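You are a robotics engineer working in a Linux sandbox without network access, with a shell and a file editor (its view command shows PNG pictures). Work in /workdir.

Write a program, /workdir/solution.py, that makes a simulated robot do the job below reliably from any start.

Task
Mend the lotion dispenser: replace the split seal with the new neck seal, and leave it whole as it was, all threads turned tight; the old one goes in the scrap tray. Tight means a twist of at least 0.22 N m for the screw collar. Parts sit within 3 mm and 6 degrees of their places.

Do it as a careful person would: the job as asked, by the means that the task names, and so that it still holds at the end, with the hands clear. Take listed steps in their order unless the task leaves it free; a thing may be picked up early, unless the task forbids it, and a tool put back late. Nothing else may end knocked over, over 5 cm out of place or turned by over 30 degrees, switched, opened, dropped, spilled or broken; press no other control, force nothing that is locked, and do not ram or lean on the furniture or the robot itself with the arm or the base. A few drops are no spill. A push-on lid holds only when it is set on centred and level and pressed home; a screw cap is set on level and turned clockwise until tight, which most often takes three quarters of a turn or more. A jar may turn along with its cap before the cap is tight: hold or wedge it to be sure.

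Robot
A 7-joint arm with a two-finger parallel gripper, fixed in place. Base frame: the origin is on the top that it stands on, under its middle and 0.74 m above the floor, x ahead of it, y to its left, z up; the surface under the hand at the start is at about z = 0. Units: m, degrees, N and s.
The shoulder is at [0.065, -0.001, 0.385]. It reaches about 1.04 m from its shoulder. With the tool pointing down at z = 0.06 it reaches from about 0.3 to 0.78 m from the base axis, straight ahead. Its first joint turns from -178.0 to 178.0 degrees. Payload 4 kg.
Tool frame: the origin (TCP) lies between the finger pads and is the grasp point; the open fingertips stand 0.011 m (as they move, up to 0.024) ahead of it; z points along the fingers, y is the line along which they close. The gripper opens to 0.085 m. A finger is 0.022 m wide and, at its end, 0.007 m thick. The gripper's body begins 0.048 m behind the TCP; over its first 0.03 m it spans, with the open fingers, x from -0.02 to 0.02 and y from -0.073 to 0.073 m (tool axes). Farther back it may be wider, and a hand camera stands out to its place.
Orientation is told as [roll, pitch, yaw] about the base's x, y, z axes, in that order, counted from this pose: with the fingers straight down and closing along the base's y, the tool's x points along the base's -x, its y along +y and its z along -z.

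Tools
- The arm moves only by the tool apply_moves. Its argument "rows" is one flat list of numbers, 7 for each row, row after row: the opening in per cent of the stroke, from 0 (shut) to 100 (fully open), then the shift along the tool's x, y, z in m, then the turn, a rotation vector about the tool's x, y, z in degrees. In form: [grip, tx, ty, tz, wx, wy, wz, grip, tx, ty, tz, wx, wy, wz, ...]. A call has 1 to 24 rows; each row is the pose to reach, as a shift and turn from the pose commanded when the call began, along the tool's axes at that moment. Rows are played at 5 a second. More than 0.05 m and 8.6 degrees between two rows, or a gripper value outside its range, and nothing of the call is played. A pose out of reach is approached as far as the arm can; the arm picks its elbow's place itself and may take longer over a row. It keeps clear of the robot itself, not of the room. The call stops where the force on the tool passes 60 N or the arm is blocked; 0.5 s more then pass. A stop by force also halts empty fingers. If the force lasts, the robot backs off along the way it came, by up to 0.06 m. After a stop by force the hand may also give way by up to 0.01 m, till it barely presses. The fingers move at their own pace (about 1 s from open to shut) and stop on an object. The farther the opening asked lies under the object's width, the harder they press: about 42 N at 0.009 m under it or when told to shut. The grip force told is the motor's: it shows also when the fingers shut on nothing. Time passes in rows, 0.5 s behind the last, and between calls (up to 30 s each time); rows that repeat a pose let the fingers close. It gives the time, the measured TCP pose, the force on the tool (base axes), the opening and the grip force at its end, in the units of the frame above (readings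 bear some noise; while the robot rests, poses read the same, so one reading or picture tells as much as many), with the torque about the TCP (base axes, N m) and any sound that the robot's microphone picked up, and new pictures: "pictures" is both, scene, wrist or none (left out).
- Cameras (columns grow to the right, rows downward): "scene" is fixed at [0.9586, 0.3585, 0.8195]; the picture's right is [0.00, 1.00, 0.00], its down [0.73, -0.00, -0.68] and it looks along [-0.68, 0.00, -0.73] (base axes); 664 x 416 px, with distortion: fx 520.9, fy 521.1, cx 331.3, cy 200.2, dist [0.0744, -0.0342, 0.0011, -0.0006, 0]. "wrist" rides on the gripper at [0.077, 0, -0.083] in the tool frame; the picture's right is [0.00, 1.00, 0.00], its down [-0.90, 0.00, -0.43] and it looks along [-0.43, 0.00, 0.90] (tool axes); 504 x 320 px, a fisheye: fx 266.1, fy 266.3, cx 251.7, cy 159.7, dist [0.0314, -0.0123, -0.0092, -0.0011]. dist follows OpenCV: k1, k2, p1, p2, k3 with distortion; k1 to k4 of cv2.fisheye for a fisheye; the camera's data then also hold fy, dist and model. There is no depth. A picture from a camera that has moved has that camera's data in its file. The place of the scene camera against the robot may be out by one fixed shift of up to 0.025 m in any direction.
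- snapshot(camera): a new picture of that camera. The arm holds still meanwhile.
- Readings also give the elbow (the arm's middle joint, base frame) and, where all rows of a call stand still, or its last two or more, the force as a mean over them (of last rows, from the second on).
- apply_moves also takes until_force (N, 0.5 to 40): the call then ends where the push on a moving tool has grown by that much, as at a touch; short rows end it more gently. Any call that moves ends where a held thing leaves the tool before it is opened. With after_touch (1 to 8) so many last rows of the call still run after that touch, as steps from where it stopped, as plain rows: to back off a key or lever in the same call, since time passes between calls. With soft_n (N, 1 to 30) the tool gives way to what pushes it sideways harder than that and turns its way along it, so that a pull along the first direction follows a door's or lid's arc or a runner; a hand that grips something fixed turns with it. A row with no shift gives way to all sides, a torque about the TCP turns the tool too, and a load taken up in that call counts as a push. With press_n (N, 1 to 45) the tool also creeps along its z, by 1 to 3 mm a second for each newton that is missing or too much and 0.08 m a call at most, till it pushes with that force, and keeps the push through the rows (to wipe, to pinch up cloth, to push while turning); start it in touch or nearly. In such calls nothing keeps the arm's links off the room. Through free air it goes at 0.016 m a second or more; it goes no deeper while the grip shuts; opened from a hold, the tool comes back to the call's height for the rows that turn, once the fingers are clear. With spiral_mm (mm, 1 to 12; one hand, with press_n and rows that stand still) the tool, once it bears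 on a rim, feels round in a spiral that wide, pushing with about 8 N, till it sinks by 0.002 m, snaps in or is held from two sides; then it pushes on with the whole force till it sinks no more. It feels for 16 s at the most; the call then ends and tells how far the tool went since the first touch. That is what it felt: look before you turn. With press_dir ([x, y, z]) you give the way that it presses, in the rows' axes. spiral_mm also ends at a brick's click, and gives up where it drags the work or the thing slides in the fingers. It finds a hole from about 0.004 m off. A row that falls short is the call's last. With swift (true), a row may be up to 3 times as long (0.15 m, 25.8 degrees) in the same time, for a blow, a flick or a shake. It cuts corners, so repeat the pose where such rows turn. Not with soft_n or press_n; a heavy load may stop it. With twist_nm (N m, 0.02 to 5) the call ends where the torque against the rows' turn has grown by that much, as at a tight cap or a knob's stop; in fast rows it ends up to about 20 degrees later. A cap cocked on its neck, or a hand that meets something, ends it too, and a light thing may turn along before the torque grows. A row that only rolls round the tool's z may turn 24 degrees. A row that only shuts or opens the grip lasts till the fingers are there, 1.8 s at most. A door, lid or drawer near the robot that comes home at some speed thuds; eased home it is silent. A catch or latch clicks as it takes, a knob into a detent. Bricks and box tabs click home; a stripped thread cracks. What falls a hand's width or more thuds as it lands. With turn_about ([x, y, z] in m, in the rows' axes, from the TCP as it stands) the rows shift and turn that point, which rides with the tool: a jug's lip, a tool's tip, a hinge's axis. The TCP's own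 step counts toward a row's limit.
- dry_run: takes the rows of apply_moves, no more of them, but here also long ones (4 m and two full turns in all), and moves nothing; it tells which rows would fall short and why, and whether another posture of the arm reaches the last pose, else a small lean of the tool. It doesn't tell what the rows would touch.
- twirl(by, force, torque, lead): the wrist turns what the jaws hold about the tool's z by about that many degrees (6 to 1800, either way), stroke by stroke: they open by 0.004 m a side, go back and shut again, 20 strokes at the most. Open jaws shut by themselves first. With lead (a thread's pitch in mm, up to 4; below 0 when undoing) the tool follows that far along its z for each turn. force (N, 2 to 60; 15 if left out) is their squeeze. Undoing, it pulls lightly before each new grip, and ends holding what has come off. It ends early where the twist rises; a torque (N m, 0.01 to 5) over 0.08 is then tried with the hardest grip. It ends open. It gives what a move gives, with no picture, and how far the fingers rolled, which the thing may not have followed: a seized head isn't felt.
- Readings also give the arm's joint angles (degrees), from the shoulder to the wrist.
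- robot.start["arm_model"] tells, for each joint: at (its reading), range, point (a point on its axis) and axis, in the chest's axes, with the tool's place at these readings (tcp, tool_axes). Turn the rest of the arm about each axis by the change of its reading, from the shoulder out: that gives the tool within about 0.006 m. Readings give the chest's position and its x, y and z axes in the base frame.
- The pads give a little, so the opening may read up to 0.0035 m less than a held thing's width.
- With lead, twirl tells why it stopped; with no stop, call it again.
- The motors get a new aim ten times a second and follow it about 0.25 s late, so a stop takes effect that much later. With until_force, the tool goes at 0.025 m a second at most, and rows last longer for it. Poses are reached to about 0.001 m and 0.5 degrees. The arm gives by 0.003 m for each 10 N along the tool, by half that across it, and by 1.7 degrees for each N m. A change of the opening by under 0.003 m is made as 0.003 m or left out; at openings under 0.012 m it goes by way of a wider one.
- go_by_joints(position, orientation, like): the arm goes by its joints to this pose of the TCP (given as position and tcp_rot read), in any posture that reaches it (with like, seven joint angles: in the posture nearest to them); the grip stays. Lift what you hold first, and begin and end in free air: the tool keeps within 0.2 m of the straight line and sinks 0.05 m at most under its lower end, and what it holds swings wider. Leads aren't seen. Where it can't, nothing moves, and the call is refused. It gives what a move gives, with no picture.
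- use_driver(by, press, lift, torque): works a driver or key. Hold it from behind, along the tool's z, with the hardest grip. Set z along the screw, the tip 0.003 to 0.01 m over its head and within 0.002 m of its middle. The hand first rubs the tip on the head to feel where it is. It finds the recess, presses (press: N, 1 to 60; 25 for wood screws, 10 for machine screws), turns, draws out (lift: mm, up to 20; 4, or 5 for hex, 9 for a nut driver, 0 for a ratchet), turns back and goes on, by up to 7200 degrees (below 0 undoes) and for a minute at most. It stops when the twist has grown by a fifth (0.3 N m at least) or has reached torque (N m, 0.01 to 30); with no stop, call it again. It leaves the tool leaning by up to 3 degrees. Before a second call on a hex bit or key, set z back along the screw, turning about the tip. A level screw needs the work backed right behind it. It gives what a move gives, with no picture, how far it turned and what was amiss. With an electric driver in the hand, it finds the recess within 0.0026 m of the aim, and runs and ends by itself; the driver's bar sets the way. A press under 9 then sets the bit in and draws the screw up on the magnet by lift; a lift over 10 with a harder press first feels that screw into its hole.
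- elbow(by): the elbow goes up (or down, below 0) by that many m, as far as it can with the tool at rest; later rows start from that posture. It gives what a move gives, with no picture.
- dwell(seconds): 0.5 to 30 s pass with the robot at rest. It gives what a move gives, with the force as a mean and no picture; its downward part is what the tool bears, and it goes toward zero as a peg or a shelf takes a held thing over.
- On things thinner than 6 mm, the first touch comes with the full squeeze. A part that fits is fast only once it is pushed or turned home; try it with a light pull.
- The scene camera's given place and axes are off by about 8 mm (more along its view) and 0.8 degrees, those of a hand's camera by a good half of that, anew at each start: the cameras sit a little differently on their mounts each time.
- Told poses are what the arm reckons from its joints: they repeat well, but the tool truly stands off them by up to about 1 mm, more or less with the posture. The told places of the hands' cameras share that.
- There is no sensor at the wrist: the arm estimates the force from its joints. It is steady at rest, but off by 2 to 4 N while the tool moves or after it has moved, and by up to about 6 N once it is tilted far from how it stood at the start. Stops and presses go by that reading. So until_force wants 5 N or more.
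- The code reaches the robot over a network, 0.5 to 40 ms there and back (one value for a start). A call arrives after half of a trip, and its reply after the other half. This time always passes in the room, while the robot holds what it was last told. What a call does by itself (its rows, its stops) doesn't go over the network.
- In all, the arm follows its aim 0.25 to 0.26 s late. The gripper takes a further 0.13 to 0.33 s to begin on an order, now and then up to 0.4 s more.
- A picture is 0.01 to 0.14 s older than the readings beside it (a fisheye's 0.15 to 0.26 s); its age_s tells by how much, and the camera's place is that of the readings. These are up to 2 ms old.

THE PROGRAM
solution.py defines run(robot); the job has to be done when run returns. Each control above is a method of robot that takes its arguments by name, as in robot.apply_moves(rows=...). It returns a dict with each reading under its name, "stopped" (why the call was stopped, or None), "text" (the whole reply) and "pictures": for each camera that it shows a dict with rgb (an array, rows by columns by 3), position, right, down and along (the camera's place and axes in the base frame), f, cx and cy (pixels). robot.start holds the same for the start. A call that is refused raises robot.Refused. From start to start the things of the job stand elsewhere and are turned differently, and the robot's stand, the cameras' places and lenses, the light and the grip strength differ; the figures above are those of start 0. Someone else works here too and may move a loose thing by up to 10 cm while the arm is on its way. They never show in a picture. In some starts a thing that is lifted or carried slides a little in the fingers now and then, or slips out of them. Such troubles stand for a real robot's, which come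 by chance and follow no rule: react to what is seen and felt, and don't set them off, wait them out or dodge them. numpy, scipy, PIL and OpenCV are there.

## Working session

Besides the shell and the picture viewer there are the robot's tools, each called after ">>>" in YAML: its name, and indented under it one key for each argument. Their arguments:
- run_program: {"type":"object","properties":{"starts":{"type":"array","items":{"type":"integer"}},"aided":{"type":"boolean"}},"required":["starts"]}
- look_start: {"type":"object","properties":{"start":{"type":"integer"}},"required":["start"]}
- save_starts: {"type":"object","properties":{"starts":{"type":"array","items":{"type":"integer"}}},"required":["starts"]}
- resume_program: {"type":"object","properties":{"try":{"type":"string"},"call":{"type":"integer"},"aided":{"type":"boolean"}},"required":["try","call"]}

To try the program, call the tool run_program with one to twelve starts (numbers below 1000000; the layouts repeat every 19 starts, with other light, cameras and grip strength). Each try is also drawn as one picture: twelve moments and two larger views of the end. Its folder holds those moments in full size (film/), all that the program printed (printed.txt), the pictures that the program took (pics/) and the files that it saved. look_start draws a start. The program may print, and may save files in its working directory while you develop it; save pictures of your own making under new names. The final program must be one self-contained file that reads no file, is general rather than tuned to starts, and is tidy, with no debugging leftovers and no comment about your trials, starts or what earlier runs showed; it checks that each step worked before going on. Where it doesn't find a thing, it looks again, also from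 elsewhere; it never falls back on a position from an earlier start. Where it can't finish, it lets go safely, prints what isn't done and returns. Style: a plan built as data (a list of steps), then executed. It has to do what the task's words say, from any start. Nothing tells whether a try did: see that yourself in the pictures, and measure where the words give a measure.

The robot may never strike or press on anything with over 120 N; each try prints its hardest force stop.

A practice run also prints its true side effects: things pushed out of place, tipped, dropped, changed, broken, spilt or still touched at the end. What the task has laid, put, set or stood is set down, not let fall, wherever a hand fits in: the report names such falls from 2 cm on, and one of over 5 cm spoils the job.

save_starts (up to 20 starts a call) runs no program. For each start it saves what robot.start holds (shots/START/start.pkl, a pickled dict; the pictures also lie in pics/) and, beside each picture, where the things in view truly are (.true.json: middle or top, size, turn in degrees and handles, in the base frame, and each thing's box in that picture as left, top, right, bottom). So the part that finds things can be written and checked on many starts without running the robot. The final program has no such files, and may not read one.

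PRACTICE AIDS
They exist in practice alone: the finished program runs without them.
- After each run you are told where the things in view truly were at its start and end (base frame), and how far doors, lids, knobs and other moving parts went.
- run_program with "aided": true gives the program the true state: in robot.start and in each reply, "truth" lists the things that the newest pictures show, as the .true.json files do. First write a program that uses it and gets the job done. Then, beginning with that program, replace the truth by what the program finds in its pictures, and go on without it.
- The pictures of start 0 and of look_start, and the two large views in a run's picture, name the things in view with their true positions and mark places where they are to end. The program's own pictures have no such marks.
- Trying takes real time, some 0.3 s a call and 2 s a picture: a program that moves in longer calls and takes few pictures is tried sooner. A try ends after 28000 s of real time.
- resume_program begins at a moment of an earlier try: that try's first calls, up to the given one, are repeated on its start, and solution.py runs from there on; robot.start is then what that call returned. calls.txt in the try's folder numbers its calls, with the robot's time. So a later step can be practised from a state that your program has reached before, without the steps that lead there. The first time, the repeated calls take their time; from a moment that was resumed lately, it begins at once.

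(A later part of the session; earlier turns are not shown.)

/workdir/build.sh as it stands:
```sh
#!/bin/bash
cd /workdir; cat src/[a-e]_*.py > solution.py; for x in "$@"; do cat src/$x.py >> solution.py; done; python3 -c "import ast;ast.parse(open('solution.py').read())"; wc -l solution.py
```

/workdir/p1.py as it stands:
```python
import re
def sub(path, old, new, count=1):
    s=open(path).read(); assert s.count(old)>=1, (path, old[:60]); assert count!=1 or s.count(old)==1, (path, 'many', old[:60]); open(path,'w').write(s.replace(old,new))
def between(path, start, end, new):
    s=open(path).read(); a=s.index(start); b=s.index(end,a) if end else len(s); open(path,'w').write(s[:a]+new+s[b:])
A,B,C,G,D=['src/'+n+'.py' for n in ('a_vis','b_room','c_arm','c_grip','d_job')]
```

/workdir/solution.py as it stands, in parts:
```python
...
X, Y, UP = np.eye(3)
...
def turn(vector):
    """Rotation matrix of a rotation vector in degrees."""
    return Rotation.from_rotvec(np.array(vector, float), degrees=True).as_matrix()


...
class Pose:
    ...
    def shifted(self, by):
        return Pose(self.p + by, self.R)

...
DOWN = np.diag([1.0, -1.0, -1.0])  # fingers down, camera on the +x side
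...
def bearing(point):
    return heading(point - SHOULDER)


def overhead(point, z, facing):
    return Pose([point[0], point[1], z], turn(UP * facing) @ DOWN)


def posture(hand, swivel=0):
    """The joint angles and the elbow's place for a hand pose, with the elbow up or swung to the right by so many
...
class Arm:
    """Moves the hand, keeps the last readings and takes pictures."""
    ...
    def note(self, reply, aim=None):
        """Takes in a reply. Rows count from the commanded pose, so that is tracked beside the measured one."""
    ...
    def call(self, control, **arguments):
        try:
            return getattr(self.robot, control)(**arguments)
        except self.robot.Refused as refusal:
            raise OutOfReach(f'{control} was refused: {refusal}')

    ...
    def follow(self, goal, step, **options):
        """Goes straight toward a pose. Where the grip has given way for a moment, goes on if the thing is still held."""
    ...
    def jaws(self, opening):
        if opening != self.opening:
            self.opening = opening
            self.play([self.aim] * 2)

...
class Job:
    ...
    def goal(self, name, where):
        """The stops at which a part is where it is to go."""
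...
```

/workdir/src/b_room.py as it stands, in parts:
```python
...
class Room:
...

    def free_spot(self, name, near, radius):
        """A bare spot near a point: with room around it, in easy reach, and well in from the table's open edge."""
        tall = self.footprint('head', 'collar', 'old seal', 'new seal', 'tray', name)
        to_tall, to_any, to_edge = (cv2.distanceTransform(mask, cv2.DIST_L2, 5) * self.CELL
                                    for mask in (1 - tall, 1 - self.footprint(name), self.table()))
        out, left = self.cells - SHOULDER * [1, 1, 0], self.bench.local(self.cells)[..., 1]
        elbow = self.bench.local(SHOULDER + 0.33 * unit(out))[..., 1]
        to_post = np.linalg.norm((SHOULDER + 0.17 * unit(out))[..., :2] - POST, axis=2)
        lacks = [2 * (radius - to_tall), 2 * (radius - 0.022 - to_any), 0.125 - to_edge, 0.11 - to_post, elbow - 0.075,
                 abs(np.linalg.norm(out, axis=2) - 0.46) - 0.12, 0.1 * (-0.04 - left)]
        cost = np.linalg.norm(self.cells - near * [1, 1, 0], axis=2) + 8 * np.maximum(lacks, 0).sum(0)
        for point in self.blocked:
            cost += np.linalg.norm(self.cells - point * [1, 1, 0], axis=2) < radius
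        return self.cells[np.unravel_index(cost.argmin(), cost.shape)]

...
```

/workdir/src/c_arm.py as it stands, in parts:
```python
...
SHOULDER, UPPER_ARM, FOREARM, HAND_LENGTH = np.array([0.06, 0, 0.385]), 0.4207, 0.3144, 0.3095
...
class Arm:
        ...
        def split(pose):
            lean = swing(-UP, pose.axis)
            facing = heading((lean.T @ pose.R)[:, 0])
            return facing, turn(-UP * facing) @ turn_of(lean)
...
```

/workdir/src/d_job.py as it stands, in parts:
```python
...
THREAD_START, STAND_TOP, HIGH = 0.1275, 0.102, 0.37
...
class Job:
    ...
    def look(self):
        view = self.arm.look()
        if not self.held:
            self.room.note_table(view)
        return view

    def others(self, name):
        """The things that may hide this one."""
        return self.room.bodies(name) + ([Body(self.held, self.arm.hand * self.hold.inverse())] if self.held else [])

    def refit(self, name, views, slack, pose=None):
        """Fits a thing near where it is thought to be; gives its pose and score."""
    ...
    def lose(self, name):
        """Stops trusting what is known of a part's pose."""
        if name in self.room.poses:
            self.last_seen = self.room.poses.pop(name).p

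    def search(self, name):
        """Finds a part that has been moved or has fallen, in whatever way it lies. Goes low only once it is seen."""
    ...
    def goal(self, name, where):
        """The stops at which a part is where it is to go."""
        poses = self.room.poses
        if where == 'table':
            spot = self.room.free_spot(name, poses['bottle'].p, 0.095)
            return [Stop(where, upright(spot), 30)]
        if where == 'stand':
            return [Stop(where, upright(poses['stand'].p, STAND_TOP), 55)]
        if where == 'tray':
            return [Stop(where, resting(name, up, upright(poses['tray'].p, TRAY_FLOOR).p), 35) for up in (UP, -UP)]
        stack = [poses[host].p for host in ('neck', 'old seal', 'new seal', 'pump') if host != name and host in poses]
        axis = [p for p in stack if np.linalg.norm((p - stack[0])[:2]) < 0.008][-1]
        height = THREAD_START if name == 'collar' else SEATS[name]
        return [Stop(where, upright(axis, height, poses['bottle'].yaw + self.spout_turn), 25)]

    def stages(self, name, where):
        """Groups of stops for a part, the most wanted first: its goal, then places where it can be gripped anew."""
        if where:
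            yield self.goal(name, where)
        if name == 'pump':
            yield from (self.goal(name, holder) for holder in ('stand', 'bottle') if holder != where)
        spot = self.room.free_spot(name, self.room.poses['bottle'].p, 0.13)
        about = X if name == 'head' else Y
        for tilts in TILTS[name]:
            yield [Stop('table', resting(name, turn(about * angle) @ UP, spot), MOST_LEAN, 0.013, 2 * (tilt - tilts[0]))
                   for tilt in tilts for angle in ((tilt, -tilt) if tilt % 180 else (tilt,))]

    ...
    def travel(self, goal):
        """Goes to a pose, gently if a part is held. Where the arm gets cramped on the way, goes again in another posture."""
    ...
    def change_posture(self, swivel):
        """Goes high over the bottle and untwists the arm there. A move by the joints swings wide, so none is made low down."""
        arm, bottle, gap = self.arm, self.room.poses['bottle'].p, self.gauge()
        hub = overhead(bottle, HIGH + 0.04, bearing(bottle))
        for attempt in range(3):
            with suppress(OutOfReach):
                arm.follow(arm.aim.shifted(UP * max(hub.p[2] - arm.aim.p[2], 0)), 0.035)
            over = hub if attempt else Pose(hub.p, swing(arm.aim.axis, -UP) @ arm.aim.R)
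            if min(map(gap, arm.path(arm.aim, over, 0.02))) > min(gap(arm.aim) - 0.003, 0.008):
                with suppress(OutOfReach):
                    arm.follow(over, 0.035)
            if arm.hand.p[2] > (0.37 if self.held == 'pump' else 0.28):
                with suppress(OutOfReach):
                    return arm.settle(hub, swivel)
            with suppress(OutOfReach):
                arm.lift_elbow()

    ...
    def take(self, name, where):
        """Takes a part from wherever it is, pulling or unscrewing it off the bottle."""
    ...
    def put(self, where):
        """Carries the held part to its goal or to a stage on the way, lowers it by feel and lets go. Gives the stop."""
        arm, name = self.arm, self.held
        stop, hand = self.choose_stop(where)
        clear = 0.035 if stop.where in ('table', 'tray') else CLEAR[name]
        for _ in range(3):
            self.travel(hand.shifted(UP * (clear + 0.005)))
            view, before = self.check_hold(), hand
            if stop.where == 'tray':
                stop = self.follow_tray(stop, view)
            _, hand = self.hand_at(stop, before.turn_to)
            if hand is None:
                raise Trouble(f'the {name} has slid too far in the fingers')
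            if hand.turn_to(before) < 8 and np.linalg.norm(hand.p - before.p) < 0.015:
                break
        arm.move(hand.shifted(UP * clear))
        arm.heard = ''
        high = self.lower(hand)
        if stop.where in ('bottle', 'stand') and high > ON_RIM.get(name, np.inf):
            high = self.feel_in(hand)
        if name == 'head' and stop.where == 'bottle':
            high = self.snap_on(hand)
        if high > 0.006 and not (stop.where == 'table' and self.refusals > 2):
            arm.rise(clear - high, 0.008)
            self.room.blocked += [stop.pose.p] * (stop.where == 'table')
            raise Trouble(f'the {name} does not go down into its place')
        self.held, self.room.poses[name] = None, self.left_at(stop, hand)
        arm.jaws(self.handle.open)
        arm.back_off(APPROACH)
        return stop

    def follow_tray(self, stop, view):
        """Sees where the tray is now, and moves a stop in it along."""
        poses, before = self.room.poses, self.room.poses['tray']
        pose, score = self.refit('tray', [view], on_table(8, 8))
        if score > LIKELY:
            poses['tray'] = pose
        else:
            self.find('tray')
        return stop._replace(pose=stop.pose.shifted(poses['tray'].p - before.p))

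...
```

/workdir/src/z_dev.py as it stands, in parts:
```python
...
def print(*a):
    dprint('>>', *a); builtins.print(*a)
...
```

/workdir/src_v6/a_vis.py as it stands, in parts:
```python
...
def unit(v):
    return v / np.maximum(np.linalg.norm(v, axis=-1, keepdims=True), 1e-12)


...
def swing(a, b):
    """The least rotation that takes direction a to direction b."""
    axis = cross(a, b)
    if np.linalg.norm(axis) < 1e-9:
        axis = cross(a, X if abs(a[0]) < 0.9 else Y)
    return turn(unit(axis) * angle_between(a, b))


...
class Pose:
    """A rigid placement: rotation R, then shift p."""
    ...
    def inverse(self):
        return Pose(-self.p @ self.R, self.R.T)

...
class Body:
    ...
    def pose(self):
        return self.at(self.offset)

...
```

```bash
cd /workdir && cat src/[a-e]_*.py > solution.py && cat >> solution.py <<'E'
def run(robot):
    s = robot.start
    arm = Arm(robot); arm.opening = 0
    hub = overhead([0.4, 0.11, 0], 0.41, bearing(np.array([0.4, 0.11, 0])))
    def go(goal, like):
        angles = Rotation.from_matrix(goal.R @ DOWN @ turn(UP * 180)).as_euler('xyz', degrees=True)
        try:
            arm.note(arm.call('go_by_joints', position=goal.p.tolist(), orientation=angles.tolist(), **({'like': list(map(float, like))} if like is not None else {})))
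            print('ok', np.round(like if like is not None else 0), arm.reply['joint angles'], arm.reply['elbow'], arm.reply['t']); return True
        except Trouble as t: print('no', np.round(like if like is not None else 0), str(t)[25:60])
    print([(j['range']) for j in s['arm_model']['joints']] if 'arm_model' in s and 'joints' in s['arm_model'] else s.get('arm_model'))
    for k in range(2):
        now = np.array(arm.reply['joint angles']); want = np.array(posture(hub, 35).joints)
        for f in (0.75, 0.5, 0.25):
            if go(hub, now + f * (want - now)): break
        if go(hub, want): return
    for dz, dx in ((0, 0.1), (-0.05, 0.15)):
        g = hub.shifted(np.array([dx, 0, dz]))
        if go(g, posture(g, 35).joints): return
E
```

```text
(no output)
```

>>> resume_program:
  try: "040_start225"
  call: 204
  aided: true

```text
start 225: the program ran to its end; ended at 419 s after 8 calls; force stops 0; side effects: lp pump is still touched; picture: runs/042_start225/film.png
truly, at the start (base frame, m): neck seal middle [0.548, 0.047, 0.008], turned -24.0 degrees; lotion pump middle [0.4, 0.11, 0.12], turned 0.0 degrees; screw collar middle [0.4, 0.11, 0.135], turned 0.0 degrees; pump head middle [0.42, 0.11, 0.189], turned 0.0 degrees; scrap top [0.591, -0.074, 0.004], turned 63.0 degrees; dispenser leaflet middle [0.599, 0.34, 0.133], turned 7.0 degrees; bulk lotion bottle middle [0.4, 0.11, 0.069], turned 0.0 degrees
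truly, at the end (base frame, m): neck seal middle [0.548, 0.047, 0.008], turned -24.0 degrees; lotion pump middle [0.396, 0.109, 0.386], turned -94.0 degrees; screw collar middle [0.399, -0.054, 0.014], turned 171.0 degrees; pump head middle [0.64, 0.117, 0.011], turned 12.0 degrees; split seal middle [0.4, 0.11, 0.135], turned 0.0 degrees; scrap top [0.591, -0.074, 0.004], turned 63.0 degrees; bulk lotion bottle middle [0.4, 0.11, 0.069], turned 0.0 degrees; dispenser leaflet middle [0.599, 0.34, 0.133], turned 7.0 degrees
{'at': [37.03, 26.39, -6.0, 72.4, 2.62, 81.2, 137.04], 'range': [[-175.0, 175.0], [-126.0, 126.0], [-175.0, 175.0], [2.0, 145.0], [-175.0, 175.0], [-117.0, 117.0], [-175.0, 175.0]], 'point': [[0.06, 0.0, -0.1283], [0.0632, -0.0043, 0.0], [0.1417, 0.0469, 0.1885], [0.2121, 0.108, 0.3772], [0.359, 0.2527, 0.3462], [0.4357, 0.324, 0.3302], [0.4357, 0.3246, 0.1628]], 'axis': [[0.0, 0.0, 1.0], [-0.6022, 0.7983, 0.0], [-0.3548, -0.2677, -0.8958], [-0.6736, 0.7376, 0.0464], [-0.7252, -0.6718, 0.1506], [-0.6794, 0.7337, 0.0013], [-0.001, -0.0027, 1.0]], 'slides': [False, False, False, False, False, False, False], 'tcp': [0.4358, 0.3249, 0.0207], 'tool_axes': [[-1.0, 0.0029, -0.001], [0.0029, 1.0, 0.0027], [0.001, 0.0027, -1.0]]}
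no [ -66.   16. -102.   98.   17.   80.  -20.]  it found no way there; nothing mov
ok [ -90.    8. -117.   97.   10.   78.  -10.] [-109.9, -17.7, -107.8, 96.3, -17.0, 78.6, 22.5] [0.0929, 0.13, 0.7841] 417.8
no [-43.  25. -86.  98.  25.  81. -30.]  it found no way there; nothing mov
no [-59.  14. -92.  97.  15.  81. -17.]  it found no way there; nothing mov
ok [-76.   4. -97.  97.   4.  80.  -4.] [-106.3, -22.3, -98.7, 96.3, -22.1, 80.9, 28.4] [0.0941, 0.1619, 0.7721] 418.9
no [-43.  25. -86.  98.  25.  81. -30.]  it found no way there; nothing mov
no [-24.  31. -64.  81.  28.  85. -21.]  it found no way there; nothing mov
no [-18.  37. -56.  77.  30.  81. -19.]  it found no way there; nothing mov
```

```bash
cd /workdir && cat src/[a-e]_*.py > solution.py && cat >> solution.py <<'E'
def run(robot):
    s = robot.start
    arm = Arm(robot); arm.opening = 0
    def hub_at(x, y, z=0.41): return overhead([x, y, 0], z, bearing(np.array([x, y, 0])))
    hub = hub_at(0.4, 0.11)
    def go(goal, like):
        angles = Rotation.from_matrix(goal.R @ DOWN @ turn(UP * 180)).as_euler('xyz', degrees=True)
        try:
            arm.note(arm.call('go_by_joints', position=goal.p.tolist(), orientation=angles.tolist(), **({'like': list(map(float, like))} if like is not None else {})))
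            print('ok', np.round(like if like is not None else 0), arm.reply['joint angles'], arm.reply['elbow'], arm.reply['t']); return True
        except Trouble as t: print('no', np.round(goal.p, 2), np.round(like if like is not None else 0), str(t)[25:160])
    for g in (hub_at(0.5, 0.0, 0.3), hub_at(0.4, -0.15, 0.35), hub_at(0.35, 0.25, 0.35)):
        for sw in (0, 35):
            if go(g, posture(g, sw).joints): return
    arm.follow(hub_at(0.28, 0.07), 0.035); print(arm.reply['joint angles'], arm.reply['elbow'], arm.reply['position'])
    for sw in (35, 0):
        if go(hub, posture(hub, sw).joints): return
    arm.follow(hub_at(0.55, 0.0, 0.3), 0.035); print(arm.reply['joint angles'], arm.reply['elbow'], arm.reply['position'])
    for sw in (35, 0):
        if go(hub, posture(hub, sw).joints): return
    arm.jaws(0.05)
    for sw in (35, 0):
        if go(hub, posture(hub, sw).joints): return
E
```

```text
(no output)
```

>>> resume_program:
  try: "040_start225"
  call: 204
  aided: true

```text
start 225: the program ran to its end; ended at 422 s after 8 calls; force stops 0; side effects: lp pump is still touched; picture: runs/043_start225/film.png
truly, at the start (base frame, m): neck seal middle [0.548, 0.047, 0.008], turned -24.0 degrees; lotion pump middle [0.4, 0.11, 0.12], turned 0.0 degrees; screw collar middle [0.4, 0.11, 0.135], turned 0.0 degrees; pump head middle [0.42, 0.11, 0.189], turned 0.0 degrees; scrap top [0.591, -0.074, 0.004], turned 63.0 degrees; dispenser leaflet middle [0.599, 0.34, 0.133], turned 7.0 degrees; bulk lotion bottle middle [0.4, 0.11, 0.069], turned 0.0 degrees
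truly, at the end (base frame, m): neck seal middle [0.548, 0.047, 0.008], turned -24.0 degrees; lotion pump middle [0.397, 0.11, 0.386], turned -94.0 degrees; screw collar middle [0.399, -0.054, 0.014], turned 171.0 degrees; pump head middle [0.64, 0.117, 0.011], turned 12.0 degrees; split seal middle [0.4, 0.11, 0.135], turned 0.0 degrees; scrap top [0.591, -0.074, 0.004], turned 63.0 degrees; bulk lotion bottle middle [0.4, 0.11, 0.069], turned 0.0 degrees; dispenser leaflet middle [0.599, 0.34, 0.133], turned 7.0 degrees
no [0.5 0.  0.3] [ 0. 24.  0. 97.  0. 59.  0.]  it found no way there; nothing moved
no [0.5 0.  0.3] [-39.  36. -61.  97.  33.  68. -32.]  it found no way there; nothing moved
no [ 0.4  -0.15  0.35] [-24.  12.   0. 104.   0.  64.  -0.]  it found no way there; nothing moved
no [ 0.4  -0.15  0.35] [-77.  28. -78. 104.  29.  72. -32.]  it found no way there; nothing moved
no [0.35 0.25 0.35] [ 41.  14.  -0. 102.   0.  65.   0.]  it found no way there; nothing moved
no [0.35 0.25 0.35] [-10.  29. -75. 102.  29.  73. -32.]  it found no way there; nothing moved
[-131.7, 10.5, -150.4, 113.9, 5.3, 75.3, -2.7] [-0.0019, -0.0429, 0.7993] [0.2802, 0.0695, 0.4102]
ok [-43.  25. -86.  98.  25.  81. -30.] [-39.2, 25.1, -81.3, 96.5, 25.1, 80.2, -27.9] [0.1873, -0.1169, 0.7689] 421.6
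```

```bash
cd /workdir && cat > p20.py <<'E'
from p1 import *
between(D, "        hub = overhead(bottle, HIGH + 0.04, bearing(bottle))\n        for attempt", "            if min(map(gap", '''        hub = overhead(bottle, HIGH + 0.04, bearing(bottle))
        drawn_in = overhead(SHOULDER + 0.23 * unit((bottle - SHOULDER) * [1, 1, 0]), hub.p[2], bearing(bottle))
        for over in (Pose(hub.p, swing(arm.aim.axis, -UP) @ arm.aim.R), drawn_in, hub):
            with suppress(OutOfReach):
                arm.follow(arm.aim.shifted(UP * max(hub.p[2] - arm.aim.p[2], 0)), 0.035)
''')
sub(D, '''            self.travel(hand.shifted(UP * (clear + 0.005)))
            view, before''', '''            try:
                self.travel(hand.shifted(UP * (clear + 0.005)))
            except OutOfReach:
                self.room.failed.append(hand)
                self.shun(stop)
                raise
            view, before''')
sub(D, '''            self.room.blocked += [stop.pose.p] * (stop.where == 'table')
''', '''            self.shun(stop)
''')
sub(D, '''    def follow_tray(''', '''    def shun(self, stop):
        """Keeps a spot on the table that has given trouble from being chosen again."""
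        if stop.where == 'table':
            self.room.blocked.append(stop.pose.p)

    def follow_tray(''')
sub(D, '''        if not self.held:
            self.take(name, where)
        stop = self.put(where if self.refusals < 2 else None)
        if stop.where != where or where == 'table' and stop.pose.tilt > 1:
            self.lose(name)
''', '''        if not self.held:
            self.take(name, where)
        taken = self.arm.hand * self.hold.inverse()
        stop = self.put(where if self.refusals < 2 else None)
        if stop.where != where or where == 'table' and stop.pose.tilt > 1:
            if abs(stop.pose.tilt - taken.tilt) < 10 and np.linalg.norm((stop.pose.p - taken.p)[:2]) < 0.1:
                self.shun(stop)
            self.lose(name)
''')
sub(B, "0.11 - to_post, elbow - 0.075,\n                 abs(np.linalg.norm(out, axis=2) - 0.46) - 0.12, 0.1 * (-0.04 - left)]",
 "0.11 - to_post,\n                 elbow + radius - 0.17, abs(np.linalg.norm(out, axis=2) - 0.46) - 0.12, shyness * (-0.04 - left)]")
sub(B, '''def free_spot(self, name, near, radius):
        """A bare spot near a point: with room around it, in easy reach, and well in from the table's open edge."""''', '''def free_spot(self, name, radius, shyness=0.0):
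        """A bare spot near the bottle: with room around it, in easy reach, and more or less shy of the table's open edge."""''')
sub(B, "cost = np.linalg.norm(self.cells - near * [1, 1, 0], axis=2) + 8 *", "cost = np.linalg.norm(self.cells - self.poses['bottle'].p * [1, 1, 0], axis=2) + 8 *")
sub(D, "self.room.free_spot(name, poses['bottle'].p, 0.095)", "self.room.free_spot(name, 0.095, 0.1)")
sub(D, "self.room.free_spot(name, self.room.poses['bottle'].p, 0.13)", "self.room.free_spot(name, 0.13)")
E
python3 p20.py; ./build.sh
cat > e48.py <<'E'
import glob, re, numpy as np, collections
C = collections.Counter(); S = collections.defaultdict(list)
for f in sorted(glob.glob('runs/0[34]*/dev.txt')):
    L = open(f).read().split('\n'); cur = None
    for l in L:
        m = re.search(r'choose_grip (.*?) w(\d+) lean (\d+)', l)
        if m: cur = None; g = m
        m = re.search(r'check_hold \[\d+\] (.*?) in hand (\[.*?\]) (\[.*?\])', l)
        if m and cur is None:
            r = np.array(eval(m[3])); from scipy.spatial.transform import Rotation
            tilt = np.degrees(np.arccos(Rotation.from_rotvec(r, degrees=True).as_matrix()[2,2]))
            cur = (m[1], 'plain' if tilt < 22 else 'tilted' if tilt < 100 else 'inverted'); C[cur] += 1; info = m[2] + m[3]
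        if l.startswith('>>') and ('slipped' in l or 'not in the fingers' in l or 'turned over' in l):
            S[cur or (g[1], 'early')].append(f[5:8] + '_' + f[14:17])
for k in sorted(set(C) | set(S)): print(k, C[k], len(S[k]), S[k])
E
python3 e48.py
```

```text
1894 solution.py
('collar', 'early') 0 1 ['040_218']
('collar', 'inverted') 4 0 []
('collar', 'plain') 79 0 []
('collar', 'tilted') 8 1 ['037_226']
('head', 'early') 0 2 ['036_323', '040_240']
('head', 'inverted') 12 2 ['037_224', '040_233']
('head', 'plain') 125 14 ['030_203', '030_211', '030_211', '031_203', '031_205', '033_301', '033_302', '033_302', '034_306', '034_311', '034_315', '035_214', '035_217', '040_231']
('head', 'tilted') 21 3 ['040_224', '040_224', '040_234']
('new seal', 'early') 0 2 ['036_328', '040_238']
('new seal', 'plain') 37 0 []
('new seal', 'tilted') 1 0 []
('old seal', 'early') 0 1 ['040_233']
('old seal', 'inverted') 1 0 []
('old seal', 'plain') 38 0 []
('old seal', 'tilted') 1 0 []
('pump', 'inverted') 1 0 []
('pump', 'plain') 75 0 []
('pump', 'tilted') 33 1 ['037_218']
```

```bash
cd /workdir && for r in 224 231; do grep -B3 -A2 "left the tool" runs/040_start$r/dev.txt | grep -v "refit\|measure" | cut -c1-150; echo; done; sed -n '/^SHAPES/,/^}/p' src/a_vis.py | cut -c1-200 | head -30
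```

```text
    choose_grip head w26 lean 37D roll 15 strain 1 at [435.0, -179.0, 32.0]
    check_hold [80] head in hand [3.2, 0.1, 20.4] [34.9, 45.2, -69.8] sc 0.82 w 0.0251 f 37.9 err [-0.3, -0.5, 1.1] tilt 90.0/90 yaw -0.1
    choose_stop table tilt 20 lean 34U roll -143 strain 10 at [473.0, -177.0, 30.0]
    #425 778.9 apply_moves stopped in row 4: the held thing left the tool; the commande {} [0.467, -0.1768, 0.0686] [-0.4, 1.8, 0.8] 0.0
>>   head: it has slipped out of the fingers
    recover #430 held None [471.0, -160.0, 110.0]
--
    choose_grip head w26 lean 45D roll -6 strain 11 at [454.0, -208.0, 32.0]
    check_hold [97] head in hand [3.4, -0.0, 20.9] [35.2, 46.5, -69.3] sc 0.84 w 0.0251 f 37.7 err [-1.5, -1.6, 0.2] tilt 99.6/100 yaw -0.4
    choose_stop table tilt 20 lean 35U roll -143 strain 10 at [473.0, -176.0, 30.0]
    #511 940.2 apply_moves stopped in row 5: the held thing left the tool; the commande {} [0.4593, -0.1989, 0.0652] [-0.8, 0.6, -2.8] 0.0
>>   head: it has slipped out of the fingers
    recover #515 held None [450.0, -212.0, 108.0]
--
    choose_grip new seal w45 lean 0D roll 0 strain 0 at [625.0, -12.0, 30.0]
    #692 1272.5 apply_moves stopped in row 2: the held thing left the tool; the commande {} [0.6251, -0.0119, 0.0292] [-2.1, 1.2, 0.8] 0.0416
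    check_hold [131] new seal in hand [0.7, 0.5, 27.3] [-0.1, -0.4, 0.1] sc 0.95 w 0.0413 f 3.3 err [0.4, -1.3, 1.3] tilt 0.6/0
    choose_stop bottle tilt 0 lean 0D roll -0 strain 0 at [449.0, 9.0, 154.0]

    choose_grip head w26 lean 0U roll -103 strain 7 at [458.0, 273.0, 27.0]
    check_hold [34] head in hand [-0.2, 0.4, 25.9] [-0.0, 0.6, 0.3] sc 0.92 w 0.0259 f 39.2 err [-0.5, -0.3, -0.1] tilt 0.5/0 yaw 0.2
    choose_stop table tilt 0 lean 1U roll -0 strain 0 at [171.0, 466.0, 26.0]
    #214 369.3 apply_moves stopped in row 5: the held thing left the tool; the commande {} [0.4081, 0.3049, 0.1197] [0.4, 0.7, 0.4] 0.0
>>   head: it has slipped out of the fingers
    recover #219 held None [408.0, 306.0, 165.0]
--
    choose_grip old seal w45 lean 0D roll 0 strain 0 at [311.0, 396.0, 157.0]
    #423 770.5 apply_moves stopped in row 2: the held thing left the tool; the commande {} [0.3114, 0.3959, 0.1566] [0.7, 0.7, 0.4] 0.0403
    check_hold [72] old seal in hand [-0.5, 0.2, 29.2] [-0.0, 0.7, 0.2] sc 0.92 w 0.0401 f 3.8 err [-0.7, -0.3, -0.0] tilt 0.7/0
    choose_stop tray tilt 0 lean 1U roll -0 strain 0 at [407.0, 551.0, 33.0]

SHAPES = {
    'head': [Lathe([(0, 12), (5, 12), (5, 0), (12.9, 0), (12.9, 19.8), (12.3, 21.7), (0, 21.7)], 'green'),
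             rod((10, 0, 16.5), (43.2, 0, 16.3), 3.9, 'green', rims=False),
             rod((43.2, 0, 16.3), (50.8, 0, 10.3), 3.9, 'green')],
    'collar': [Lathe([(24.5, 0), (27.9, 0), (28.3, 28), (11.8, 28), (11.8, 26), (24.5, 26)], 'green')],
    'pump': [Lathe(PUMP, 'white')],
    'old seal': [Lathe(SEAL, 'black')],
    'new seal': [Lathe(SEAL, 'red')],
    'held pump': [Lathe(PUMP, 'shaded')],
    'held old seal': [Lathe(SQUEEZED_SEAL, 'black', spread=(2.6, 0))],
    'held new seal': [Lathe(SQUEEZED_SEAL, 'red', spread=(2.6, 0))],
    'stand': [Lathe([(0, 0), (34.5, 0), (34.5, 4), (20, 4), (20, 102), (14, 102), (14, 4), (0, 4)], 'blue')],
    'neck': [Lathe([(19, 110), (23, 110), (23, 133), (19, 133)], 'cream')],
    'bottle': [Lathe([(0, 5), (20, 5), (20, 95), (18.5, 103), (14, 109), (8, 113.5), (0, 115)], 'cream', spread=(45, 35))],
    'nest': [Lathe([(1, 0), (12, 0), (12, 20), (1, 20)], 'blue', spread=(67, 57))],
    'tray': [Lathe([(0, 0), (9, 0), (12, 22), (9.5, 22), (7, 4), (0, 4)], 'yellow', spread=(43, 33))],
}
```

```bash
cd /workdir; ls; cat build.sh; wc -l src/*.py solution.py; ls runs | tail -20
```

```text
build.sh
cam.py
colstat.py
dv.py
e1.py
e10.py
e11.py
e12.py
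e13.py
e14.py
e15.py
e16.py
e17.py
e18.py
e19.py
e2.py
e20.py
e21.py
e22.py
e23.py
e24.py
e25.py
e26.py
e27.py
e28.py
e29.py
e3.py
e30.py
e31.py
e32.py
e33.py
e34.py
e35.py
e36.py
e37.py
e38.py
e39.py
e4.py
e40.py
e41.py
e42.py
e43.py
e44.py
e45.py
e46.py
e47.py
e48.py
e5.py
e6.py
e7.py
e8.py
e9.py
lg.sh
mont.py
next.py
p1.py
p10.py
p11.py
p12.py
p13.py
p14.py
p15.py
p16.py
p17.py
p18.py
p19.py
p2.py
p20.py
p3.py
p4.py
p5.py
p6.py
p7.py
p8.py
p9.py
pics
runs
shots
solution.py
src
src_v1
src_v2
src_v3
src_v4
src_v5
src_v6
start0
t1.py
v
x1.py
x10.py
x11.py
x12.py
x2.py
x3.py
x4.py
x5.py
x6.py
x7.py
x8.py
x9.py
xlib.py
#!/bin/bash
cd /workdir; cat src/[a-e]_*.py > solution.py; for x in "$@"; do cat src/$x.py >> solution.py; done; python3 -c "import ast;ast.parse(open('solution.py').read())"; wc -l solution.py
   590 src/a_vis.py
   173 src/b_room.py
   250 src/c_arm.py
   161 src/c_grip.py
   720 src/d_job.py
    25 src/y_drop.py
    13 src/y_exp.py
    32 src/y_inject.py
    12 src/y_pump.py
    18 src/y_touch.py
    78 src/z_dev.py
  1894 solution.py
  3966 total
037_start231
037_start232
037_start233
038_start224
039_start224
040_start218
040_start224
040_start225
040_start231
040_start233
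040_start234
040_start235
040_start236
040_start237
040_start238
040_start239
040_start240
041_start225
042_start225
043_start225
```

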